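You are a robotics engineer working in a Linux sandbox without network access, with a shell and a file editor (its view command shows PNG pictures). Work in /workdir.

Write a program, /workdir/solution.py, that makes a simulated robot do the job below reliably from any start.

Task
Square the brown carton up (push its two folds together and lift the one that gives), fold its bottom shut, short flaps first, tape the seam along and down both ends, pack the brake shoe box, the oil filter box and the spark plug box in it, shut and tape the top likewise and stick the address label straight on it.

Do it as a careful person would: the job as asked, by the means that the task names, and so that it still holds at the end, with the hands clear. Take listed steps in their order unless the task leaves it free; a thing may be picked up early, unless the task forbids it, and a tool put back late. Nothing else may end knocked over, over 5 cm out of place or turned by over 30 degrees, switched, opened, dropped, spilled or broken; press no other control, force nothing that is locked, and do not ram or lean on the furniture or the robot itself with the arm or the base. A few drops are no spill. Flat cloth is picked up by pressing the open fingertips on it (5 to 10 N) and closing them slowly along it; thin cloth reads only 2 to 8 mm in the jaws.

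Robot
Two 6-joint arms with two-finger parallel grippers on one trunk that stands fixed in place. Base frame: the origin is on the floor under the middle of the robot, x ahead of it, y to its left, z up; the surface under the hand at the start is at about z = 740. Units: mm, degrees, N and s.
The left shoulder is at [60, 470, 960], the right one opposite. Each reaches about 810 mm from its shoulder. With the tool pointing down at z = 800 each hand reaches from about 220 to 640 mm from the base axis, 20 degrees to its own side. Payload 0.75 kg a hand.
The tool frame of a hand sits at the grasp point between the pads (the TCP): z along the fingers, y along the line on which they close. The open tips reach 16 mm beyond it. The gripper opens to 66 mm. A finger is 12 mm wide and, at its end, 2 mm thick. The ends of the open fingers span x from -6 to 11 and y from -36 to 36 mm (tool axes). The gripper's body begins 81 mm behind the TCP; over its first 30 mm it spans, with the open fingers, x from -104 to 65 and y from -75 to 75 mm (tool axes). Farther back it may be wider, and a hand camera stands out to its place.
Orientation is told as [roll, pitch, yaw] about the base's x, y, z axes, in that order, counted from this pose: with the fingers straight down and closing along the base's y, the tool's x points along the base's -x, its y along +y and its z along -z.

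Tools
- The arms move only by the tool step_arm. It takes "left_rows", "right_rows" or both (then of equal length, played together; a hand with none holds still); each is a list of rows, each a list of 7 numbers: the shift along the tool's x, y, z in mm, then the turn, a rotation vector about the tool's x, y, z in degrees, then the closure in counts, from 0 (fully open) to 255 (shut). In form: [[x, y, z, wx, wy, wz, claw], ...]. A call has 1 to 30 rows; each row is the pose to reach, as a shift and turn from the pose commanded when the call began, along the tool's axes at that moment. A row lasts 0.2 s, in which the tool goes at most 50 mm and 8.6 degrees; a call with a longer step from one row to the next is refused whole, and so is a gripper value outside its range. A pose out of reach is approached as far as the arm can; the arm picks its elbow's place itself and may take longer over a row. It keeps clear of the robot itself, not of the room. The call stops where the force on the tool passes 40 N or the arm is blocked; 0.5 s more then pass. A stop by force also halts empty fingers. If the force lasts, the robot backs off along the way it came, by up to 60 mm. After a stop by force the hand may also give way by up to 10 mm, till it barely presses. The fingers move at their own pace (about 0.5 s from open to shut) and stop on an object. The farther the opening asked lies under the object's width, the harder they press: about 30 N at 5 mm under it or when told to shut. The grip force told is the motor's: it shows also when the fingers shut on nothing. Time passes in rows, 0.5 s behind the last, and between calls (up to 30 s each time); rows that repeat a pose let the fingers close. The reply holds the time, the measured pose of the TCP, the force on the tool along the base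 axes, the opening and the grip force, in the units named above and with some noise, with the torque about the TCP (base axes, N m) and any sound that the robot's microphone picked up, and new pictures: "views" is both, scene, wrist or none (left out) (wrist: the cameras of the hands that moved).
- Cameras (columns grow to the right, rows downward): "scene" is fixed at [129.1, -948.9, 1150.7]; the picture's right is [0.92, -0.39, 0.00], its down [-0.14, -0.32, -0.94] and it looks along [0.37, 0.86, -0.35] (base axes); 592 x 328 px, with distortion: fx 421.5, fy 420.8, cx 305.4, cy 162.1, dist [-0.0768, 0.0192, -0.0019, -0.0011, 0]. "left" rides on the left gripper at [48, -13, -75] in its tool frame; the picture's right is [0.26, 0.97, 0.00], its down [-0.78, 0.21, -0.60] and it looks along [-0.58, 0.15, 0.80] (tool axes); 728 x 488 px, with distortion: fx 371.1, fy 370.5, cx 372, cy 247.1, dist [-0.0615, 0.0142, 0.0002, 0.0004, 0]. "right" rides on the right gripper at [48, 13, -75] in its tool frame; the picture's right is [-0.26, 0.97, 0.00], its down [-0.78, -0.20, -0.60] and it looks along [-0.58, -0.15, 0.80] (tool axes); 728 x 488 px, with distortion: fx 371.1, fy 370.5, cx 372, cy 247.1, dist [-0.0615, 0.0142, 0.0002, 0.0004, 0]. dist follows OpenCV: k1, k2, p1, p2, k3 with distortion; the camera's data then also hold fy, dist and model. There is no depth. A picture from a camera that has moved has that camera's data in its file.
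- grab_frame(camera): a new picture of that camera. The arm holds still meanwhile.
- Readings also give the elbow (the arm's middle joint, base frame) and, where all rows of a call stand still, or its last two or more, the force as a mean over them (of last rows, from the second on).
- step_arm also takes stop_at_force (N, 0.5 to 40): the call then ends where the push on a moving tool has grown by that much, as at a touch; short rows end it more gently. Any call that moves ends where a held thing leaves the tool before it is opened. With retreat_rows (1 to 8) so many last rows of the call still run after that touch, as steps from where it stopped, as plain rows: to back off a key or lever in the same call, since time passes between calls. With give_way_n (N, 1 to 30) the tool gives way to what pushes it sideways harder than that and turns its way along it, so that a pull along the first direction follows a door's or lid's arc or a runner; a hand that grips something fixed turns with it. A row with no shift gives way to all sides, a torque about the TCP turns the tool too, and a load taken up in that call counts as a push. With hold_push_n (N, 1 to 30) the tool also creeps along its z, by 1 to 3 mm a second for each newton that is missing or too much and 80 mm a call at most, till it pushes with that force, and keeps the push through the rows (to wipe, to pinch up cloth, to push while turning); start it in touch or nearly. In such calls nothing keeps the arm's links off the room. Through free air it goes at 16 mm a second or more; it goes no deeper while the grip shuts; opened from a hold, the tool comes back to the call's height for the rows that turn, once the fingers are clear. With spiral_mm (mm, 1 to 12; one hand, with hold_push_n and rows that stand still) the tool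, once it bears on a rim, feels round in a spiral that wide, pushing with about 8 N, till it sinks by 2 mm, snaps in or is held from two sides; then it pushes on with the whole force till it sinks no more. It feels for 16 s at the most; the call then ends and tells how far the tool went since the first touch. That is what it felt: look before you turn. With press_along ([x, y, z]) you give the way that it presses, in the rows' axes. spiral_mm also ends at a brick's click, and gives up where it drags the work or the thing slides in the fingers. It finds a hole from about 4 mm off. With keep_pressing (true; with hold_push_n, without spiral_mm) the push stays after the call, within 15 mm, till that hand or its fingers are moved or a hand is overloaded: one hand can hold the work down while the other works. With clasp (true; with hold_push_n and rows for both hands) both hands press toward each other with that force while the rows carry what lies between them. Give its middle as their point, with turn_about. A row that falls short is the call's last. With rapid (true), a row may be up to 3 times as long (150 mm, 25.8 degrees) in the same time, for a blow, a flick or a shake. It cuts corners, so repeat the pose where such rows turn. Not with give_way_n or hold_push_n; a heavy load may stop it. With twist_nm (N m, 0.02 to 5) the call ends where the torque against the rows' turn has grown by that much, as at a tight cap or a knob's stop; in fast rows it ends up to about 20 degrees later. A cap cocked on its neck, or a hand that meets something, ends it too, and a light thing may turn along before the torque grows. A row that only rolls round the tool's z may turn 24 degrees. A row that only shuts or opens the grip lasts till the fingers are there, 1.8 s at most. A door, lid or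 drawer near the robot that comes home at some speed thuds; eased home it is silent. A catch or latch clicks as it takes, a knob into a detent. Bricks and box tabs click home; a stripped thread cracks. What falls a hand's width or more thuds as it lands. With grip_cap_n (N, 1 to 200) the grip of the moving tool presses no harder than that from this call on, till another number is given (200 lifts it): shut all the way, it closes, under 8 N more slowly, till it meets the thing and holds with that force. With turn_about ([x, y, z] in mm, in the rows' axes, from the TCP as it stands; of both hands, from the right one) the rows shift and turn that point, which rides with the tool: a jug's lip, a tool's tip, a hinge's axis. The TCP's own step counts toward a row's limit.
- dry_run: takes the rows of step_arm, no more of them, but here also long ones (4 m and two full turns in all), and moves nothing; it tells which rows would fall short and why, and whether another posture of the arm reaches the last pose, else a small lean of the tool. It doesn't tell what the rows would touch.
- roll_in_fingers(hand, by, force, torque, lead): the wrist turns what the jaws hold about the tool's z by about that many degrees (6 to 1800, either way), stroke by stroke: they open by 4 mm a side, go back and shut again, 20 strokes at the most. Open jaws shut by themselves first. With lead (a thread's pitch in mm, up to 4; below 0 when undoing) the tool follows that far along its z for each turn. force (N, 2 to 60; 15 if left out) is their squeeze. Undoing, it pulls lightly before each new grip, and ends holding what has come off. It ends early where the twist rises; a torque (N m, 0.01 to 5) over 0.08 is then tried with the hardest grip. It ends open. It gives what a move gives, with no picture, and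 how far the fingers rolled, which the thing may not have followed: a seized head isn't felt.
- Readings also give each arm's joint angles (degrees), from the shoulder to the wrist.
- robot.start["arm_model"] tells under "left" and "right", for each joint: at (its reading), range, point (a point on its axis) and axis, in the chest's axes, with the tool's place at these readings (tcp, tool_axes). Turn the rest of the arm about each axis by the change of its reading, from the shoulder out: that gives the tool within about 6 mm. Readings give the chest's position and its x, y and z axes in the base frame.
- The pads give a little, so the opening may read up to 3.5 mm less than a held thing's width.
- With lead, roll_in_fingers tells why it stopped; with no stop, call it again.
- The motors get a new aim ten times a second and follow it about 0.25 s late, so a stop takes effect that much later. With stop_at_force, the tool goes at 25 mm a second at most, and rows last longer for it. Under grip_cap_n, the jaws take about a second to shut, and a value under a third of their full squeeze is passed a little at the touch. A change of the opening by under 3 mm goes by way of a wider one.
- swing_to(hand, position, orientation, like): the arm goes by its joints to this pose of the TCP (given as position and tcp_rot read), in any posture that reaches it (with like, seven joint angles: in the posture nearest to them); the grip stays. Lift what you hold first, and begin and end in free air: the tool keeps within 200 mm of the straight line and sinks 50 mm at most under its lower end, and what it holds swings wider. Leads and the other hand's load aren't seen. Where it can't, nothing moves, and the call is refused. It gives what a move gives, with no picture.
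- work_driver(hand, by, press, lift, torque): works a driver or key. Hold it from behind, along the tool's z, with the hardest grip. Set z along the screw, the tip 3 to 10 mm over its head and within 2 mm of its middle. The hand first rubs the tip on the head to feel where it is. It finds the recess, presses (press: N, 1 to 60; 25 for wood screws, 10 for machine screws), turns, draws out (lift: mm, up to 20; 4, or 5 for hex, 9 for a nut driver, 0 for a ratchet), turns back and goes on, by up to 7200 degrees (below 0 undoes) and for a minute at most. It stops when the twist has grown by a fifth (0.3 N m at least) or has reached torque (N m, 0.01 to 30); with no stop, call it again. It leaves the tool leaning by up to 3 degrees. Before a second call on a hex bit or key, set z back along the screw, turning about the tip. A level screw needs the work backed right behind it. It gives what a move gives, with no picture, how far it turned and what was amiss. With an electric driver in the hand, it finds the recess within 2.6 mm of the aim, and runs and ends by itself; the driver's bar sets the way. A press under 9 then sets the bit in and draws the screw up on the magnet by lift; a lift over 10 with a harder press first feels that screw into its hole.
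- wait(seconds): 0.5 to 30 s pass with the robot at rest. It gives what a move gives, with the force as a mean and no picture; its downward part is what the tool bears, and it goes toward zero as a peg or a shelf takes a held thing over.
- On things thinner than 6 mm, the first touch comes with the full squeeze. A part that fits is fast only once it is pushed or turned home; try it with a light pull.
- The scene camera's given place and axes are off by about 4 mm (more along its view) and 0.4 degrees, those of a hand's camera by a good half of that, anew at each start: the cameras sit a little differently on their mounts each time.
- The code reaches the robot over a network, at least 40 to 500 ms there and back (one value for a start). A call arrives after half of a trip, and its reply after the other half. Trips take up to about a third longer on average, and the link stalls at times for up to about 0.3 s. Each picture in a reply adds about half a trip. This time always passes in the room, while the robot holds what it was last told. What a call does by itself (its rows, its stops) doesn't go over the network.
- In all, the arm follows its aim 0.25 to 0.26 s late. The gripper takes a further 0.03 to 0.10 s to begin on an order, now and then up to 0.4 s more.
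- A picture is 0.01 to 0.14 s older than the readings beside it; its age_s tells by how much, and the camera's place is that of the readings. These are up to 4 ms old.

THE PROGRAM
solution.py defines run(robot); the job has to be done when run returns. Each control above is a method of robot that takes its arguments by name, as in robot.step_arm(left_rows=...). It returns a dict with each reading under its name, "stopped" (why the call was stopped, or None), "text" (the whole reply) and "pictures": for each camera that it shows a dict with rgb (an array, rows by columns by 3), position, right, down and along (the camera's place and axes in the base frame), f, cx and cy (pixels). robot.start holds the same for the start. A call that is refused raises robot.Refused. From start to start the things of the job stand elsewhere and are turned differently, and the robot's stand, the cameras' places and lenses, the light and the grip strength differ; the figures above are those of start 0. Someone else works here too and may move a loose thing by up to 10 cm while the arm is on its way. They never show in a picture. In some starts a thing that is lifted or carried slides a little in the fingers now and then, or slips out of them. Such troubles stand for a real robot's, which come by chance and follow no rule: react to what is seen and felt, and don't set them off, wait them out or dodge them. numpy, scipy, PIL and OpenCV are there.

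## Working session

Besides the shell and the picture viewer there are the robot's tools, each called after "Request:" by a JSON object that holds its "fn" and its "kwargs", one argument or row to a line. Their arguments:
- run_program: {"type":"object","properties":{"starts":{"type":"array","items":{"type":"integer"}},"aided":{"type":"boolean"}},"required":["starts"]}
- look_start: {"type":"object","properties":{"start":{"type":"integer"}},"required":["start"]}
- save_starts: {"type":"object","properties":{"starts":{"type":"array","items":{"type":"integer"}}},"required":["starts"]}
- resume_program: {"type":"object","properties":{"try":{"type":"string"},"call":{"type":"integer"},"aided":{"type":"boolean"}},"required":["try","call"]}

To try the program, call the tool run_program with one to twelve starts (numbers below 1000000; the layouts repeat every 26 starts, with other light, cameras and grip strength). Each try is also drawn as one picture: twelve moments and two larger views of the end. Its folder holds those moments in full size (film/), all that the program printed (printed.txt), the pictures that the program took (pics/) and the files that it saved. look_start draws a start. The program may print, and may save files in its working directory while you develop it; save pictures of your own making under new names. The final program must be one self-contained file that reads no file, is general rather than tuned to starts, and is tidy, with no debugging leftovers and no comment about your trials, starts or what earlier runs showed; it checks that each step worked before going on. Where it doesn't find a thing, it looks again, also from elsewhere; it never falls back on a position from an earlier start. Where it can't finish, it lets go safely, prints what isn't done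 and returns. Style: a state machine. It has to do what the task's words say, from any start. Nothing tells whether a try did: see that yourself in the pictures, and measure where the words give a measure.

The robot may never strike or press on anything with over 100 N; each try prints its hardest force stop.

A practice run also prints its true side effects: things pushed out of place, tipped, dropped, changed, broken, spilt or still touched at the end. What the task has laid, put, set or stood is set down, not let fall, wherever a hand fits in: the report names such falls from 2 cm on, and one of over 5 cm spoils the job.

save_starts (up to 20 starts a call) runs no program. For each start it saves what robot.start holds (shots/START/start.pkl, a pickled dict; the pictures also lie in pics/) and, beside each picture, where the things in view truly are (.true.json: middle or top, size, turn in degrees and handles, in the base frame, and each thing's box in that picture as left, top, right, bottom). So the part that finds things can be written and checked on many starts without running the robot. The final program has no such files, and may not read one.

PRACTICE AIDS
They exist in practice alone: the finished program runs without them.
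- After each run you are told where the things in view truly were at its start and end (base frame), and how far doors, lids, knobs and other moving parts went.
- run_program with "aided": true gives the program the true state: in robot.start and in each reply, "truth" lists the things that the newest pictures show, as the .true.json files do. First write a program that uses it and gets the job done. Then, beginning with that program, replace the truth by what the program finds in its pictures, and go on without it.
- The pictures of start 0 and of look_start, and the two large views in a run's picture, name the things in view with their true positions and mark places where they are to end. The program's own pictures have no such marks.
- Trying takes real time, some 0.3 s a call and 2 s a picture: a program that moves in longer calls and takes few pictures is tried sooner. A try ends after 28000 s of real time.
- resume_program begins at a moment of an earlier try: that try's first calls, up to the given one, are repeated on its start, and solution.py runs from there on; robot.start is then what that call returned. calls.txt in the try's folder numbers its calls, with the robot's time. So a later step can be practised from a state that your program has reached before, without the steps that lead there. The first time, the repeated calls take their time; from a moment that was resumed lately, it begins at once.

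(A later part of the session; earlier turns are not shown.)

```bash
cd /workdir; cat fin/way.py
```

```text
def tip_at(at, z, y, point=TIP):
    """The tool pose with the fingers along z, closing along y, and the tool's `point` at `at`."""
    R = aim(z, y)
    return pose(at - R @ point, R)


def leaning(R, about_x=(0,), about_y=(0,)):
    return np.array([R @ rx(a) @ ry(b) for a in about_x for b in about_y])


def one_finger(R, toward, width):
    """In tool axes, the tip of the finger that lies more `toward` a direction."""
    side = np.sign(R[:, :, 1] @ toward)
    return TIP - EZ + np.outer(side * (width / 2 + 1), EY)


def path_of(carton, x, y, turn, steps):
    """The carton at even steps of a shift to (x, y) and a turn."""
    return [carton.moved(*(carton.T[:2, 3] + s * (vec(x, y) - carton.T[:2, 3])), carton.yaw + s * turn)
            for s in np.linspace(0, 1, steps + 1)]


def seam(carton):
    """Frame in the middle of the carton's upper face: x along the seam toward the right hand's side, z up."""
    near = carton.wall(carton.facing('right', SHORT_SIDES))
    return pose(carton.T[:3, 3] + 52.3 * EZ, rz(heading(near[:3, 2])))


def gun_on(face, x, z, lean=64.0):
    """The gun's frame with its roller at (x, z) of the seam's frame and its handle leaning ahead."""
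    return face @ pose((x, 0, z), aim(EY, -EX) @ rz(lean)) @ pose(-ROLLER)


def gun_tipped(home, pitch, height=0.0):
    """The gun at its place on the table, tipped up about its nose."""
    return home @ pose((150, 0, height), ry(pitch)) @ pose((-150, 0, 0))


def label_grip(label, x, z, grip):
    """The tool pose with the fingertips x from the label's near end and z over it; `grip` is the hand's yaw and way up."""
    return label @ tip_at(vec(x - LABEL_LENGTH / 2, 0, z), rz(grip[0]) @ ry(25) @ EX, grip[1] * EZ)


def tippings(carton, end, x, y, turn):
    """Paths just over the table that bring one end of the carton up and its middle to (x, y)."""
    axis, start = EX if abs(carton.T[2, 0]) < 0.5 else EZ, carton.T[:3, 3]
    shift = vec(x, y, start[2]) - start
    moves = np.linspace(0, 1, 2 + int(max(np.linalg.norm(shift) / 50, abs(turn) / 15)))
    for angle in (-90, 90, -180, 180):
        if end * (carton.T[:3, :3] @ expm(angle * axis))[2, 1] > 0.9:
            rolls = np.linspace(0, 1, 1 + abs(angle) // 15)
            for shares in ([(m, 0) for m in moves] + [(1, r) for r in rolls[1:]], [(0, r) for r in rolls] + [(m, 1) for m in moves[1:]]):
                path = [carton.but(pose(start + m * shift, rz(m * turn) @ carton.T[:3, :3] @ expm(r * angle * axis))) for m, r in shares]
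                yield [carton, *[k.over_table(14) for k in path], path[-1].over_table(2)]


GRIPPED_AT, USUAL_HOLD, STRADDLE, HOLD_AT = -82.0, vec(-97, 0, 27, 83, -3.5), 30.0, -90.0

# The gun has play in the fingers: these are its angles when it is pressed on the top and against the wall.
PLAY_ON_TOP, PLAY_ON_WALL = 3.5, -6.5


def strip(first):
    """The stages of a strip of tape: the roller's x and z in the seam's frame, the gun's lean, the push down and inward."""
    cut = [(113 + max(12, -26.6 * math.sin(math.radians(lean - 70.2))), -52, lean, 0, 3) for lean in (54, 46, 40, 34, 26)]
    return {'hover': [(first, 45, 64, 0, 0)], 'land': [(first, 13, 64, 0, 0), (first, 13, 64, 6, 0)],
            'along': [(max(first + 10, 65), 13, 64, 6, 0)], 'to the edge': [(106, 13, 64, 6, 0)],
            'over': [(106, 18, 64, 0, 0), (137, 14, 64, 0, 0)], 'round': [(137, -6, 64, 0, 0), (128, -6, 64, 0, 0)],
            'against': [(125, -6, 64, 0, 2.5), (125, -9, 64, 0, 6)], 'down': [(125, -9, 64, 0, 6), (125, -52, 64, 0, 6)], 'cut': cut,
            'away': [(cut[-1][0], -52, 26, 0, 0), (160, -52, 26, 0, 0), (200, 80, 26, 0, 0)]}


class Planner:
    """Finds the hands' runs for the steps of the job, round the boxes in `blocks`; each plan is None if there is none."""

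    def __init__(self, arms, blocks):
        self.arm, self.blocks = arms, blocks

    def together(self, **keys):
        plan, beside = {}, None
        for hand in keys:
            plan[hand] = beside = choose(self.arm[hand], keys[hand], beside=beside)
            if not beside:
                return None
        return plan

    def passes(self, cartons, margin=8.0):
        need = min(margin, cartons[0].gap(self.blocks) - 1)
        return all(carton.gap(self.blocks) >= need for carton in cartons[1:])

    def viewpoint(self, hand, target, side, ranges, spread=35.0):
        """The hand's camera looks at the target from about that side."""
        along = (AXES @ CAMERA[hand][:3, :3] @ rx(14))[:, :, 2]
        off = np.degrees(np.arccos(np.clip(along @ -unit(side), -1, 1)))
        near = off < spread
        poses = [poses_at(target - far * along[near], AXES[near], CAMERA[hand][:3, 3]) for far in ranges]
        cost = np.add.outer(np.arange(len(ranges)), 6 * (off[near] / spread) ** 2).ravel()
        return choose(self.arm[hand], [Key(np.concatenate(poses), self.blocks, cost, OPEN, False)])

    def drag(self, carton, x, y, turn, hands=HANDS):
        """Fingertips pressed on the flat carton draw it over the table."""
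        path = path_of(carton, x, y, turn, 2 + int(abs(turn) / 15))
        if not self.passes(path):
            return None
        spots = [vec(a, b, 0) for a, b in ((-135, 0), (-100, 100), (-100, -100), (0, 110))]
        spot = max(spots, key=lambda p: unit(p) @ path[len(path) // 2].T[1, :3]) if len(hands) == 2 else 0 * EX
        keys = {}
        for hand in hands:
            at = [apply(k.T, (spot if hand == 'left' else -spot) + 3 * EZ) for k in path]
            pull = 4 * unit(at[-1] - at[0] + 1e-6) - 7 * EZ
            keys[hand] = [pointing(at[0] + 30 * EZ, self.blocks, -EZ, 50, touch=False), pointing(at[0], self.blocks, -EZ, 50, push=-7 * EZ),
                          *[pointing(p, self.blocks, -EZ, 50, push=pull) for p in at[1:]],
                          pointing(at[-1] + 30 * EZ, self.blocks, -EZ, 50, touch=False)]
        return self.together(**keys)

    def square(self, carton, squeeze=16.0):
        """The folds are pushed together, the right one is lifted, and the creases are bent on till the tube stays square.

        The left fingertips lie on the table and bear low on their fold; the right fingers overhang theirs.
        """
        C = pose((*carton.wall('front')[:2, 3], TABLE), rz(carton.yaw))

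        def left(outward=0.0, height=0.0, push=0.0, tipped=0.0):
            return vec(110 - outward, 0, 2.4 + height) + ry(tipped) @ vec(-221, 0, 0), 45 + tipped / 4, push

        def right(angle, outward=0.0, height=0.0, push=0.0, tilt=0.0):
            return vec(113.5 + outward, 0, height - 3.5) + ry(-angle) @ vec(150, 0, 0), tilt + np.interp(angle, (18, 54), (9, 0)), push

        pushes = ((2, squeeze), (9, squeeze), (18, squeeze), (30, 4), (42, 3), (54, 2), (66, 2), (79, 1.5), (92, 1.5))
        pairs = [(left(14, 28), right(carton.shear, 14, 28)), (left(9), right(carton.shear, 9))]
        pairs += [(left(push=push), right(max(angle, carton.shear), push=push if carton.shear < 20 else 2)) for angle, push in pushes]
        pairs += [(left(push=push, tipped=tipped), right(92, 0, -tipped / 10, push, tipped / 2.3)) for tipped, push in
                  ((12, 1.5), (24, 1.5), (36, 1.5), (46, 1.5), (28, 0), (12, 0), (0, 0))]
        pairs += [(left(22, 4), right(92, 30, tilt=10)), (left(36, 45), right(92, 50, 35, tilt=20))]
        opened = [carton.but(C @ pose(vec(0, 0, 3.5) + ry(-shear) @ vec(75, 0, 0)), shear) for shear in (30, 60, 90)]
        if min(k.gap(self.blocks) for k in opened) < 9:
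            return None

        def keys(hand, y, way):
            for at, tilt, push in (pair[hand == 'right'] for pair in pairs):
                if hand == 'left':
                    T, width = tip_at(at + y * EY, ry(-tilt) @ -EZ, way * EX, TIP + 2 * way * EY), SHUT
                else:
                    T, width, push = tip_at(at + y * EY, ry(tilt) @ -EZ, -EY, vec(-1.5, 0, 15)), OPEN - 2 * abs(y), -push
                yield Key(C @ T, self.blocks, abs(y) / 150, width, push=push * C[:3, 0])

        plans = [{hand: min((choose(self.arm[hand], list(keys(hand, y, way))) for way in ways), key=lambda run: run.cost if run else math.inf)
                  for hand, ways in zip(HANDS, ((1, -1), (1,)))} for y in (0, -22, 22)]
        return min((plan for plan in plans if all(plan.values())), key=cost_of, default=None)

    def carry(self, path):
        """The carton is clasped between the open hands and goes through these poses."""
        if not self.passes(path):
            return None
        sides = SHORT_SIDES if abs(path[0].T[2, 0]) < 0.5 else LONG_SIDES
        tilts = np.arange(-48, 49, 6)
        slant = np.tile(np.abs(np.sin(np.radians(tilts))), 2)
        best = None
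        for line in (0, 1):
            def key(carton, side, off, push=0.0):
                wall = carton.wall(side)
                R = np.concatenate([leaning(aim(-wall[:3, 2], way * wall[:3, line]), about_y=tilts) for way in (1, -1)])
                poses = poses_at(wall[:3, 3] + np.outer(1.5 + off + 5 * slant, wall[:3, 2]), R, TIP)
                return Key(poses, self.blocks + carton.blocks(), 3 * slant ** 2, OPEN, off < 5, -push * wall[:3, 2])

            keys = {}
            for hand in HANDS:
                side = path[0].facing(hand, sides)
                keys[hand] = [key(path[0], side, 22), key(path[0], side, 0), *[key(k, side, 0, 6) for k in path],
                              key(path[-1], side, 0), key(path[-1], side, 22)]
            best = min(best, self.together(**keys), key=cost_of)
        return best

    def slide(self, carton, x, y, turn):
        """Two fingertips on opposite walls move the standing carton over the table."""
        path = path_of(carton, x, y, turn, 1 + int(max(abs(turn) / 15, np.linalg.norm(vec(x, y) - carton.T[:2, 3]) / 40)))
        if not self.passes(path):
            return None

        def key(k, side, off, push=0.0):
            at, out = k.wall(side)[:3, 3] + 10 * EZ, k.wall(side)[:3, 2]
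            return pointing(at + (1.5 + off) * out, self.blocks + k.blocks(), -out - 0.5 * EZ, touch=off < 5, push=-push * out)

        keys = {}
        for hand in HANDS:
            side = carton.moved(x, y, carton.yaw + turn / 2).facing(hand)
            keys[hand] = [key(carton, side, 20), key(carton, side, 2), *[key(k, side, 2, 4.5) for k in path],
                          key(path[-1], side, 2), key(path[-1], side, 20)]
        return self.together(**keys)

    def short_flaps(self, carton, end):
        """Each open hand folds a short flap in with one finger and pinches it against its wall, so that it stays down."""
        keys = {}
        for hand in HANDS:
            side = carton.facing(hand, SHORT_SIDES)
            wall, upright = carton.wall(side), carton.flap(side, end, 0)
            R = np.concatenate([leaning(aim(-EZ, way * wall[:3, 2]), way * np.arange(0, 25, 6), range(-24, 25, 6)) for way in (1, -1)])

            def key(at, blocks, width=OPEN, straight=0, **more):
                poses = [poses_at(at + x * wall[:3, 0], R, one_finger(R, -wall[:3, 2], width)) for x in (-12, 0, 12)]
                cost = np.tile(straight * (R[:, :, 2] @ wall[:3, 2] / 0.2) ** 2, 3)
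                return Key(np.concatenate(poses), self.blocks + blocks, cost, width, **more)

            def rest(angle):
                return carton.folded(SHORT_SIDES, end, angle).blocks((side, end))

            first = carton.flap(side, end, min(carton.flaps[side, end], 0))
            keys[hand] = [key(apply(first, (0, 54, 22)), carton.blocks(), touch=False), key(apply(first, (0, 54, 2.5)), rest(0))]
            for angle in (15, 35, 55, 75, 95):
                flap = carton.flap(side, end, angle)
                keys[hand].append(key(apply(flap, (0, 54, 2.5)), rest(angle), push=-3.5 * flap[:3, 2]))
            long_parts = carton.blocks()[:6]
            keys[hand] += [key(apply(upright, (0, -34, -52)), rest(125), straight=2, push=-2 * EZ),
                           key(apply(upright, (0, -36, -16)), long_parts, 17, 4, push=-2 * EZ)]
        return self.together(**keys)

    def holding(self, carton, height, push=0.0):
        """The left fingertips astride the seam at its far end, leaving room for the gun."""
        face = seam(carton)
        R = np.concatenate([rz(yaw) @ leaning(aim(-EZ, way * face[:3, 1]), about_y=range(-50, 51, 10)) for way in (1, -1) for yaw in (-12, 0, 12)])
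        poses = poses_at(apply(face, (HOLD_AT, 0, height + 1)), R, TIP - EZ)
        blocks = self.blocks + carton.blocks() + GUN.at(gun_on(face, -55, 13)).blocks()
        return Key(poses, blocks, (R[:, :, 2] @ face[:3, 0] - 0.5) ** 2 * 8, STRADDLE, push=-push * EZ)

    def long_flaps(self, carton, end):
        """The hands fold the long flaps, the right one first; the left ends with a fingertip on each."""
        face, keys = seam(carton), {}
        sides = {hand: carton.facing(hand, LONG_SIDES) for hand in HANDS}
        angles = {hand: np.linspace(carton.flaps[sides[hand], end] - 3, 90, count) for hand, count in zip(HANDS, (7, 6))}
        angles['right'] = np.append(angles['right'], 90)
        stages = [carton.but(flaps={(sides[hand], end): angles[hand][i] for hand in HANDS}) for i in range(7)]

        def key(hand, stage, off, push=0.0):
            flap, out = stage.flap(sides[hand], end), carton.wall(sides[hand])[:3, 2]
            blocks = self.blocks + (stage.blocks() if off > 5 else stage.blocks((sides[hand], end)))
            at = apply(flap, (0, 61, 1.5 + off)) + (HOLD_AT if hand == 'left' else HOLD_AT + 55) * face[:3, 0]
            how = dict(touch=off < 5, push=-push * flap[:3, 2])
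            if hand == 'right':
                return pointing(at, blocks, -flap[:3, 2] - EZ - 0.6 * out - 0.6 * face[:3, 0], **how)
            rolls = np.linspace(0, min(90 - stage.flaps[sides[hand], end], 80), 6)
            R = np.concatenate([leaning(aim(-flap[:3, 2], way * flap[:3, 1]), way * rolls, range(-50, 51, 10)) for way in (1, -1)])
            if off > 5:
                at = at - 12 * flap[:3, 2] - 30 * R[:, :, 2]
            return Key(poses_at(at, R, one_finger(R, -flap[:3, 1], STRADDLE)), blocks, width=STRADDLE, **how)

        for hand in HANDS:
            keys[hand] = [key(hand, stages[0], 20), key(hand, stages[0], 1), *[key(hand, stage, 1, 4.5) for stage in stages[1:]]]
        keys['left'][-1] = self.holding(stages[-1], 0, 5)
        return self.together(**keys)

    def hold(self, carton):
        return self.together(left=[self.holding(carton, 25), self.holding(carton, 0), self.holding(carton, 0, 5)])

    def brace(self, carton):
        """The left fingertips against the far wall."""
        face = seam(carton)
        return self.together(left=[pointing(apply(face, (-113.5 - off, 0, -27)), self.blocks + carton.blocks(), face[:3, 0] - EZ, touch=off < 5)
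                                   for off in (25, 1)])

    def spread(self, carton):
        """The long top flaps are bent outward, to make room for the hand."""
        keys = {}
        for hand, along in zip(HANDS, (-1, 1)):
            side, ahead = carton.facing(hand, LONG_SIDES), along * seam(carton)[:3, 0]

            def key(angle, off, push=0.0, height=0.0):
                stage = carton.folded(LONG_SIDES, TOP, angle)
                flap = stage.flap(side, TOP)
                at = apply(flap, (0, 58, -1.5 - off)) + 25 * ahead + height * EZ
                return pointing(at, self.blocks + stage.blocks((side, TOP)), -EZ - 0.9 * ahead, 35, push=push * flap[:3, 2])

            first = max(carton.flaps[long, TOP] for long in LONG_SIDES)
            keys[hand] = [key(first, 16, height=50), key(first, 16), key(first, 1),
                          *[key(angle, 1, 4.5) for angle in np.linspace(first, -75, 5)[1:]], key(-50, 1), key(-30, 5, height=35)]
        return self.together(**keys)

    def tape(self, carton, first, hold):
        keys = [Key(gun_on(seam(carton), x, z, lean) @ inv(gun_in_hand(np.append(hold[:4], play))), self.blocks + carton.blocks(), width=22, touch=False)
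                for x, z, lean, down, inward in sum(strip(first).values(), [])
                for play in [PLAY_ON_TOP if down else PLAY_ON_WALL if inward else hold[4]]]
        return self.together(right=keys)

    def carry_gun(self, goal, hold, blocks=()):
        """The hanging gun goes to a pose by an even turn, which keeps its weight from twisting it in the fingers."""
        arm, grip = self.arm['right'], inv(gun_in_hand(hold))
        held = [ball for T, half in GUN.at(inv(grip)).blocks() for ball in balls((-half, half), T)]
        shifts = np.array(list(itertools.product((-80, -40, 0, 40), (-60, 0, 60), (-40, 0, 40, 80, 120))))
        keys = []
        for s in np.linspace(0, 1, 7)[1:]:
            T, bulge = blend(arm.goal, goal @ grip, s), math.sin(math.pi * s)
            keys.append(Key([pose(bulge * shift) @ T for shift in shifts], self.blocks + list(blocks),
                            (((shifts - 40 * EZ) / 60) ** 2).sum(1), 22, False, held=held if s < 1 else ()))
        return choose(arm, keys, arm.q)

    def pick_gun(self, home):
        """The handle is gripped from above and drawn up, the nose staying on the table till the gun hangs."""
        stages = ((0, 100, 0), (0, 29, 0), (30, 150, 10), (60, 273, 20), (80, 353, 28))
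        return choose(self.arm['right'], [Key(home @ pose((GRIPPED_AT + ahead, HANDLE_MIDDLE[1], z), ry(-tilt) @ DOWN), self.blocks, width=54, touch=False)
                                          for ahead, z, tilt in stages])

    def lay_gun(self, home, hold, start=None):
        """The gun's nose is set on the table and its handle lowered."""
        def key(pitch, height):
            slipped = vec(*hold[:3], hold[3] * pitch / 70, 0)
            return Key(gun_tipped(home, pitch, height) @ inv(gun_in_hand(slipped)), self.blocks, width=22, touch=False)

        return choose(self.arm['right'], [key(70, 8), *[key(pitch, 0) for pitch in np.linspace(70, 0, 8)]], start)

    def pinch_label(self, hand, label, grip, carton):
        return choose(self.arm[hand], [Key(label_grip(label, x, z, grip), self.blocks + carton.blocks(), (grip[0] / 20) ** 2, 26)
                                       for x, z in ((-40, 12), (-15, 0), (17, 0), (18, 20), (22, 50), (22, 100))])

    def lay_label(self, hand, place, grip, carton):
        """One hand brings the label and slides out from under it while the other presses it on."""
        blocks, ahead = self.blocks + carton.blocks(), place[:3, 0]
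        sunk = self.blocks + carton.over_table(-14).blocks()
        bring = [Key(label_grip(place, x, z, grip), sunk, width=12) for x, z in ((17, 100), (17, 6), (17, 6), (-10, 5), (-50, 5), (-70, 60))]
        press = [pointing(apply(place, (15, 0, z)), blocks, -EZ - ahead, 40, touch=z < 5, push=-push * EZ)
                 for z, push in ((60, 0), (30, 0), (1, 0), (1, 8), (1, 0), (30, 0))]
        return self.together(**{hand: bring, other(hand): press})

    def dab(self, hand, at, carton):
        return self.together(**{hand: [pointing(at + z * EZ, self.blocks + carton.blocks(), -EZ, 50, touch=z < 5, push=-push * EZ)
                                       for z, push in ((25, 0), (1, 0), (1, 8), (1, 0), (25, 0))]})

    def reach_inside(self, carton):
        """Whether the left hand gets down to all of the carton's floor."""
        face, plan = seam(carton), {}
        R = np.concatenate([leaning(aim(-EZ, way * face[:3, 0]), about_y=range(-20, 21, 10)) for way in (1, -1)])
        for spot in itertools.product((-36, 36), (-35, 35)):
            plan[spot] = choose(self.arm['left'], [Key(poses_at(apply(face, (*spot, z)), R, TIP), self.blocks, width=OPEN) for z in (50, -85)])
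        return plan if all(plan.values()) else None

    def shift_box(self, hand, box, places, costs, carton):
        """The grip on a box and the place for it that go best together: their cost, and runs to pick it up and set it down."""
        arm, blocks, best = self.arm[hand], self.blocks + carton.blocks(), (math.inf, None, None)

        def rise(T):
            return 130 if carton.contains(T[:3, 3]) else 70

        width, rolls = min(box.size[1] + 18, OPEN), (0, -6, 6, -12, 12)
        places = np.concatenate([places @ pose(box.size[1] / 2 * abs(math.radians(roll)) * EZ, rx(roll)) for roll in rolls])
        costs = np.concatenate([costs + (roll / 7) ** 2 for roll in rolls])
        frames = [box.T @ pose(0 * EX, rz(turn)) for turn in ((0, 90) if box.size[0] == box.size[1] else (0,))]
        for pitch, frame, yaw in itertools.product((0, -10, 10, -20, 20, -30, 30), frames, (0, 180)):
            R = rz(yaw) @ DOWN @ ry(pitch)
            grip = pose((box.size[2] - min(18, box.size[2] - 8)) * EZ - R @ TIP, R)
            pick = choose(arm, [Key(raised(frame @ grip, s * rise(frame)), blocks, (pitch / 25) ** 2, width, False) for s in (1, 0, 1)])
            if not pick or pick.cost > best[0]:
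                continue
            _, poses, cost = Key(places @ grip, blocks, costs, box.size[1] + 8, False).options(arm)
            for T, spent in zip(poses[:6], cost):
                put = choose(arm, [Key(raised(T, s * rise(T)), blocks, width=box.size[1] + 8, touch=False) for s in (1, 0.5, 0)])
                if put and pick.cost + put.cost + spent < best[0]:
                    best = (pick.cost + put.cost + spent, pick, put)
        return best


def footprints(box, xs, ys, yaws, frame):
    """Frames for a box on a grid in a frame, and points round its foot in each."""
    local = np.array([pose((x, y, 0), rz(yaw)) for yaw in yaws for x in xs for y in ys])
    rim = np.array([(a, b, 0.3) for a in np.linspace(-0.5, 0.5, 7) for b in (-0.5, 0, 0.5)]) * box.size
    return frame @ local, local[:, :2, 3], rim @ local[:, :3, :3].transpose(0, 2, 1) + local[:, None, :3, 3]


# Where each box goes: along and across the carton, and whether it lies on the first box.
PACKING = {'brake shoe box': (35, 0, False), 'oil filter box': (28, 8, False), 'spark plug box': (23, 0, True)}
FLOOR = 7.0


def room_in_carton(rim, top):
    """How far a box's rim, in the seam's frame, is from the long walls and from where the short flaps sweep."""
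    swept = math.sqrt(max(FLAP ** 2 - (TABLE + FLOOR + 95 - top) ** 2, 0))
    return 75.5 - np.abs(rim[..., 1]).max(-1), LONG / 2 - swept - np.abs(rim[..., 0]).max(-1)


def places_in(carton, name, box, packed):
    """Where a box can go in the carton, on its floor or on a box that is large enough, and what each place costs."""
    face, found = seam(carton), []
    for under in [None] + [mate for mate in packed if min(mate.size[:2] - box.size[:2]) > 10]:
        level = under.T[2, 3] + under.size[2] if under else TABLE + FLOOR
        frame = raised(face, level + 3 - face[2, 3])
        places, at, rim = footprints(box, range(-60, 61, 2), range(-45, 46, 5), range(0, 180, 30), frame)
        side, ends = room_in_carton(rim, level + box.size[2])
        keep = (side > 4) & (ends > 2)
        points = apply(frame, rim[keep])
        gap = distances(points, [b for mate in packed if mate is not under for b in mate.blocks()], 20, -np.inf).min(1)
        if under:
            gap = np.minimum(gap, 8 + (under.size[:2] / 2 - np.abs(apply(inv(under.T), points)[..., :2])).min((1, 2)))
        *best, stacked = PACKING[name]
        cost = np.linalg.norm((np.abs(at[keep]) - best) * (1.5, 0.2), axis=1) + (np.maximum(12 - np.minimum(gap, side[keep]), 0) / 3) ** 2
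        found.append((places[keep][gap > 4], cost[gap > 4] + 20 * (stacked != bool(under))))
    return [np.concatenate(part) for part in zip(*found)]
```

```bash
cd /workdir; cat fin/mot.py fin/pln.py; cat dev/e_sq4.py
```

```text
# Servo model, per joint: sag (degrees per N m of weight), friction at rest and its growth with the load.
SAG = vec(0, 0.154, 0.11, 0.6, 0.4, 0)
STICK = vec(0.24, 0.15, 0.10, 0.30, 0.12, 0.42)
STICK_LOAD = vec(0, 0.07, 0.085, 0.1, 0.06, 0.5)
FLEX = vec(0, 0.02, -0.16, 0, 0, 0)
GIVE = vec(0.78, 0.2, 0.17, 0.6, 0.4, 2.0)
PARK = vec(0, -20, 115, 0, 80, 0)
OPEN, SHUT = 66.0, 0.0
NO_PUSH = np.zeros(3)


class Trouble(Exception):
    """A step did not work."""


class NoWay(Trouble):
    """An arm cannot get to a pose."""


class Stopped(Trouble):
    """The robot ended a move early."""


def other(hand):
    return HANDS[hand == 'left']


class Arm:
    """One arm: turns true tool poses into commands, allowing for its mount, joint offsets, sag and friction."""

    def __init__(self, hand, reading):
        self.hand, self.shoulder, self.offset = hand, SHOULDER[hand], np.zeros(6)
        self.empty()
        self.take(reading)
        self.opening, self.adrift = self.width, True
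        self.adopt()

    def empty(self):
        """No load (mass, centre), nothing held (name, boxes in tool axes); pushes act at the fingertips."""
        self.load, self.holds, self.held, self.point = (0.0, np.zeros(3)), None, [], TIP

    def take(self, reading):
        self.read = read_pose(self.hand, reading)
        q = ik(SHOULDER[self.hand], self.read, joints(self.hand, reading))
        self.q_read = joints(self.hand, reading) if q is None else q
        self.width = reading[self.hand + '_gripper_width']

    def adopt(self):
        """Takes the pose that the arm is in as its goal."""
        self.sent, self.q, self.goal = self.read.copy(), self.bent() + self.offset, self.actual
        self.way, self.bias, self.press = np.zeros(6), np.zeros(6), NO_PUSH

    def weight(self, q):
        T, P, A = chain(self.shoulder, q)
        tau = np.zeros(6)
        for mass, at, n in ((0.8, (P[1] + P[2]) / 2, 2), (0.75, (P[2] + P[3]) / 2, 3),
                            (1.0, apply(T, (0, 0, -120)), 6), (self.load[0], apply(T, self.load[1]), 6)):
            d = at - P[:n]
            tau[:n] += 0.00981 * mass * (A[:n, 1] * d[:, 0] - A[:n, 0] * d[:, 1])
        return tau

    def bent(self):
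        return self.q_read + FLEX * self.weight(self.q_read)

    @property
    def actual(self):
        return fk(self.shoulder, self.bent() + self.offset)

    def lag(self):
        """Where the pushing point is, seen from where it should be."""
        return apply(self.actual, self.point) - apply(self.goal, self.point)

    def blocks(self):
        held = [(self.goal @ T, half) for T, half in self.held]
        return hand_blocks(self.goal, self.width) + link_blocks(self.shoulder, self.q) + held

    def step(self, q, way, press=NO_PUSH):
        """A moment of a move, with the pose to command for it."""
        tau, (T, P, A) = self.weight(q), chain(self.shoulder, q)
        aimed = q - self.offset - (FLEX + SAG) * tau + way * (STICK + STICK_LOAD * np.abs(tau)) + self.bias
        if press.any():
            aimed += GIVE * (A * np.cross(apply(T, self.point) - P, press)).sum(1) / 1000
        aimed = np.clip(aimed, np.maximum(Q_LO + 0.1, (-180, -180, 17, -180, -180, -180)), Q_HI - 0.1)
        return T, q, way, press, self.opening, fk(SHOULDER[self.hand], aimed)

    def row(self, opening, command):
        D = inv(self.sent) @ command
        return [*map(float, D[:3, 3]), *map(float, logm(D[:3, :3])), min(255, max(0, round(255 * (1 - opening / OPEN))))]

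    def reaches(self, poses, q):
        for T in poses:
            q = ik(self.shoulder, T, q)
            if q is None or slack(q - self.offset) < 1.5:
                return False
        return True


class Body:
    """Both arms. `heard` gathers the sounds that the robot picks up."""

    def __init__(self, robot):
        self.robot, self.heard = robot, []
        self.arm = {h: Arm(h, robot.start) for h in HANDS}

    def call(self, name, **arguments):
        try:
            reply = getattr(self.robot, name)(**arguments)
        except self.robot.Refused as why:
            raise NoWay(f'{name} was refused: {why}')
        if 'left_position' in reply:
            for arm in self.arm.values():
                arm.take(reply)
        self.heard += [line for line in reply['text'].splitlines() if line.startswith('heard')]
        return reply

    def hears(self, sound):
        """Whether the sound came since this was last asked."""
        heard, self.heard = self.heard, []
        return any(sound in line for line in heard)

    def move(self, poses=None, press=None, widths=None, speed=8.0, turn=4.0, hold=0):
        """Plays tool poses, the hands in step; `press` holds the push to have at each pose, or at the last."""
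        plan = {h: np.reshape(p, (-1, 4, 4)) for h, p in (poses or {}).items()}
        for h in {**(widths or {}), **(press or {})}:
            plan.setdefault(h, self.arm[h].goal[None])
            self.arm[h].opening = (widths or {}).get(h, self.arm[h].opening)
        count, keys = max(len(p) for p in plan.values()), {}
        for h, p in plan.items():
            arm = self.arm[h]
            push = np.reshape((press or {}).get(h, arm.press), (-1, 3))
            push = push if len(push) == count else np.linspace(arm.press, push[-1], count + 1)[1:]
            keys[h] = [(arm.goal, arm.press)] + [(p[min(i, len(p) - 1)], push[i]) for i in range(count)]
        rows = {h: [] for h in plan}
        for i in range(count):
            gaps = [(*apart(k[i][0], k[i + 1][0]), np.linalg.norm(k[i + 1][1] - k[i][1])) for k in keys.values()]
            n = max(1, math.ceil((np.array(gaps) / (speed, turn, 2.0)).max() - 1e-6))
            for h, k in keys.items():
                (A, a), (B, b) = k[i], k[i + 1]
                rows[h] += [(blend(A, B, s), a + s * (b - a)) for s in np.arange(1, n + 1) / n]
        steps = {h: [] for h in plan}
        for h in plan:
            arm = self.arm[h]
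            q, way, turning = arm.q, arm.way, arm.q
            for T, push in rows[h] + rows[h][-1:] * hold:
                q = ik(arm.shoulder, T, q)
                if q is None or slack(q - arm.offset) < min(0.5, slack(arm.q - arm.offset) - 0.5):
                    raise NoWay(f'the {h} arm does not reach {np.round(T[:3, 3])}')
                moved = np.abs(q - turning) > 0.06
                way, turning = np.where(moved, np.sign(q - turning), way), np.where(moved, q, turning)
                steps[h].append(arm.step(q, way, push))
        self.send(steps)

    def play(self, plan, first, last, **how):
        """Plays the keys from `first` to `last` of each hand's run."""
        self.move({h: run.poses[first:last + 1] for h, run in plan.items()},
                  {h: run.pushes[first:last + 1] for h, run in plan.items()}, **how)

    def send(self, steps):
        spread, before = {h: [] for h in steps}, {h: self.arm[h].sent for h in steps}
        for row in zip(*steps.values()):
            n = max(1, math.ceil((np.array([apart(before[h], s[-1]) for h, s in zip(steps, row)]) / (49.0, 8.4)).max()))
            for h, s in zip(steps, row):
                spread[h] += [(*s[:-1], blend(before[h], s[-1], (k + 1) / n)) for k in range(n)]
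                before[h] = s[-1]
        total = len(next(iter(spread.values())))
        size = math.ceil(total / math.ceil(total / 30))
        for first in range(0, total, size):
            rows = {h + '_rows': [self.arm[h].row(*step[-2:]) for step in s[first:first + size]] for h, s in spread.items()}
            reply = self.call('step_arm', **rows)
            stopped = reply['stopped'] or 'out of reach' in reply['text'] and 'a pose was out of reach'
            for h, s in spread.items():
                arm = self.arm[h]
                arm.goal, arm.q, arm.way, arm.press, _, arm.sent = s[first:first + size][-1]
                if stopped:
                    arm.adopt()
                    arm.adrift = True
            if stopped:
                raise Stopped(stopped)

    def grip(self, hand, width):
        self.move(widths={hand: width}, hold=3)
        return self.arm[hand].width

    def travel(self, hand, q, blocks, width=None):
        """Goes through free air to these joint angles, round the obstacles and the other arm."""
        arm = self.arm[hand]
        width = arm.opening if width is None else width
        held = [ball for T, half in arm.held for ball in balls((-half, half), T)]
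        blocks = [*blocks, *self.arm[other(hand)].blocks()]
        if Room(arm, blocks, arm.width if held else width, held).gap(q) < 1:
            raise NoWay(f'something is where the {hand} hand has to go')
        passing = arm.opening if held else min(width, arm.opening)
        path = Room(arm, blocks, arm.width if held else passing, held).way(arm.q, q)
        if path is None:
            raise NoWay(f'the {hand} arm finds no clear way')
        arm.bias, arm.opening, steps, before = np.zeros(6), passing, [], arm.q
        for p in path:
            n = 1 + int(np.max(np.abs(p - before) / (3.5, 3.5, 4.5, 6, 6, 7)) * (1.6 if held else 1))
            way = np.where(np.abs(p - before) > 0.06, np.sign(p - before), arm.way)
            steps += [arm.step(before + s * (p - before), way) for s in np.arange(1, n + 1) / n]
            before = p
        arm.opening = width
        self.send({hand: steps + [arm.step(q, way)] * 2 * (width > passing)})
        if arm.adrift:
            self.anchor(arm)

    def anchor(self, arm):
        """Rows are relative, so after a stop the command is tied to a known pose again."""
        like = np.insert((arm.q - arm.offset) * SIGN[arm.hand], 2, 0)
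        with contextlib.suppress(NoWay):
            arm.adrift = bool(self.call('swing_to', hand=arm.hand, position=arm.sent[:3, 3].tolist(),
                                        orientation=to_rpy(arm.sent[:3, :3]).tolist(), like=like.tolist())['stopped'])

    def settle(self, *hands, within=1.2):
        """Takes out what is left of the error in free air."""
        for _ in range(3):
            steps = {}
            for arm in (self.arm[h] for h in hands):
                off, turned = apart(arm.actual, arm.goal)
                if off > within or turned > within * 0.7:
                    error = arm.q - arm.bent() - arm.offset
                    big = np.abs(error) > 0.05
                    arm.bias = arm.bias + np.where(big & ((np.sign(error) == arm.way) | (np.abs(error) > 0.4)), error, 0)
                    steps[arm.hand] = [arm.step(arm.q, np.where(big, np.sign(error), arm.way), arm.press)]
            if not steps:
                return
            self.send(steps)


def turns(axis, degrees):
    """Rotations about one axis by many angles."""
    return Rot.from_rotvec(np.outer(degrees, axis), degrees=True).as_matrix()


def poses_at(at, R, point):
    """Tool poses with the axes R that put the tool's `point` at `at`."""
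    T = np.tile(np.eye(4), (len(R), 1, 1))
    T[:, :3, :3], T[:, :3, 3] = R, at - np.einsum('nij,nj->ni', R, np.broadcast_to(point, (len(R), 3)))
    return T


def all_axes():
    """Tool axes spread evenly over all that point level or down."""
    axes = []
    for tilt in range(0, 91, 10):
        for around in np.linspace(0, 360, 1 + int(32 * math.sin(math.radians(tilt))), endpoint=False):
            axes.append(rz(around) @ ry(tilt) @ rz(-around) @ DOWN @ turns(EZ, range(0, 360, 18)))
    return np.concatenate(axes)


AXES = all_axes()


def ik_all(shoulder, T):
    """Joint angles for many poses."""
    T = inv(shoulder) @ T
    w = T[:, :3, 3] - WRIST * T[:, :3, 2]
    r = np.hypot(w[:, 0], w[:, 1])
    c = np.clip((r * r + w[:, 2] ** 2 - UPPER ** 2 - FORE ** 2) / (2 * UPPER * FORE), -1, 1)
    bend = np.arccos(c)
    q1 = np.degrees(np.arctan2(w[:, 1], w[:, 0]))
    q2 = np.degrees(np.arctan2(r, w[:, 2]) - np.arctan2(FORE * np.sin(bend), UPPER + FORE * c)) - UPPER_BEND
    q3 = np.degrees(bend) + UPPER_BEND
    M = (turns(EZ, q1) @ turns(EY, q2 + q3)).transpose(0, 2, 1) @ T[:, :3, :3]
    q5 = np.degrees(np.arccos(np.clip(M[:, 2, 2], -1, 1)))
    q4, q6 = np.degrees(np.arctan2(M[:, 1, 2], M[:, 0, 2])), np.degrees(np.arctan2(M[:, 2, 1], -M[:, 2, 0]))
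    return np.column_stack([q1, q2, q3, q4, q5, q6])


class Key:
    """A moment of a move: the poses that would do, their costs, what must stay clear, and the push to have."""

    def __init__(self, poses, blocks, cost=0.0, width=0.0, touch=True, push=(0, 0, 0), held=()):
        self.poses, self.blocks, self.width, self.touch = np.reshape(poses, (-1, 4, 4)), list(blocks), width, touch
        self.cost, self.push, self.held = np.zeros(len(self.poses)) + cost, np.array(push, float), held

    def options(self, arm, more=(), most=200):
        """Joint angles, poses and costs of the choices that are in reach and clear, also of the boxes in `more`."""
        q = ik_all(arm.shoulder, self.poses)
        room = np.minimum(np.minimum(q - arm.offset - Q_LO, Q_HI - q + arm.offset).min(1), q[:, 2] - 22)
        cost = self.cost + (np.maximum(14 - room, 0) / 5) ** 2
        keep = np.flatnonzero(room > 3.5)
        keep = keep[np.argsort(cost[keep])][:4 * most]
        q, T, cost = q[keep], self.poses[keep], cost[keep]
        if not len(q):
            return q, T, cost
        blocks = [*self.blocks, *more, ROBOT_STAND]
        shape = np.array([*hand_balls(self.width, 12 if self.touch else 0), *self.held])
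        share = np.clip((15 - shape[:, 2]) / 60, 0.1, 1) if self.touch else 1
        world = shape[:, :3] @ T[:, :3, :3].transpose(0, 2, 1) + T[:, None, :3, 3]
        gap = ((distances(world, blocks, 56) - shape[:, 3]) / share).min(1)
        elbow = apply(arm.shoulder, turns(EZ, q[:, 0]) @ turns(EY, q[:, 1]) @ vec(60, 0, 300))
        wrist = T[:, :3, 3] - WRIST * T[:, :3, 2]
        forearm = elbow[:, None] + np.linspace(0.3, 1, 8)[:, None] * (wrist - elbow)[:, None]
        gap = np.minimum(gap, distances(forearm, blocks, 60).min(1) - 38)
        cost = cost + (np.maximum(20 - gap, 0) / 5) ** 2
        keep = np.flatnonzero(gap > 2)
        keep = keep[np.argsort(cost[keep])][:2 * most]
        return q[keep], T[keep], cost[keep]


def pointing(at, blocks, toward, spread=60.0, **more):
    """The shut fingertips at a point, the hand pointing roughly `toward`."""
    off = np.degrees(np.arccos(np.clip(AXES[:, :, 2] @ unit(toward), -1, 1)))
    near = off < spread
    return Key(poses_at(at, AXES[near], TIP - EZ), blocks, 2 * (off[near] / spread) ** 2, **more)


class Run:
    """One hand's way through its keys: a pose, joint angles and a push for each."""

    def __init__(self, keys, poses, q, cost):
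        self.poses, self.q, self.cost = poses, q, cost
        self.pushes, self.widths = [key.push for key in keys], [key.width for key in keys]


def choose(arm, keys, start=None, beside=None):
    """The cheapest smooth run through the keys, clear of the other hand's run; None if there is none."""
    layers, before, total = [], None if start is None else start[None], np.zeros(1)
    for i, key in enumerate(keys):
        at = min(i, len(beside.poses) - 1) if beside else 0
        q, T, cost = key.options(arm, hand_blocks(beside.poses[at], beside.widths[at]) if beside else ())
        if not len(q):
            return None
        if before is None:
            total, came = cost + np.abs(q - arm.q) @ vec(0, 0, 0, 1, 1, 1) / 200, None
        else:
            step = np.abs(q[:, None] - before[None])
            ways = total + (step[..., 3:] ** 2).sum(-1) / 400 + np.where(step.max(-1) > 60, np.inf, 0)
            total, came = cost + ways.min(1), ways.argmin(1)
        layers.append((q, T, came))
        before = q
    k, poses, angles = int(total.argmin()), [], []
    for q, T, came in layers[::-1]:
        poses.insert(0, T[k])
        angles.insert(0, q[k])
        k = None if came is None else came[k]
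    between = [blend(A, B, s) for A, B in zip(poses, poses[1:]) for s in (0.25, 0.5, 0.75, 1)]
    if np.isfinite(total.min()) and arm.reaches(between, angles[0]):
        return Run(keys, poses, angles, float(total.min()))
    return None


def cost_of(plan):
    return sum(run.cost for run in plan.values()) if plan else math.inf
def EXPERIMENT(j, n):
    def tr(tag):
        j.eyes.look('scene'); T = D.fresh
        g = lambda k: T.get('brown carton' + k, {})
        log(tag, 'shear', g(' left wall').get('now', g(' right wall').get('now')), 'back', np.round(g(' back wall').get('centre', [0])), 'span %.1f' % j.span(),
            *[f'{h[0]}{j.arm[h].lag()}' for h in HANDS])
    for F in (20, 24):
        plan = j.planner().square(j.carton, F); log('F', F, cost_of(plan))
        j.begin(plan); j.body.play(plan, 1, 1, speed=6); j.feel_table(plan)
        j.body.play(plan, 1, 2, speed=5); tr(2); flat = j.span()
        j.body.play(plan, 3, 4, speed=5, hold=3); tr(18)
        j.body.play(plan, 5, 5, speed=5); tr(30)
        if flat - j.span() > 6: break
        j.body.move({h: r.poses[3] for h, r in plan.items()}, {h: r.pushes[5] for h, r in plan.items()})
        j.body.move({h: r.poses[0] for h, r in plan.items()}, dict.fromkeys(HANDS, NO_PUSH))
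        j.glance()
    for a, b in ((6, 7), (8, 8), (9, 9), (10, 10), (11, 11), (12, 12), (13, 14), (15, 17), (18, 19)):
        j.body.play(plan, a, b, speed=7); tr(f'k{b}')
```

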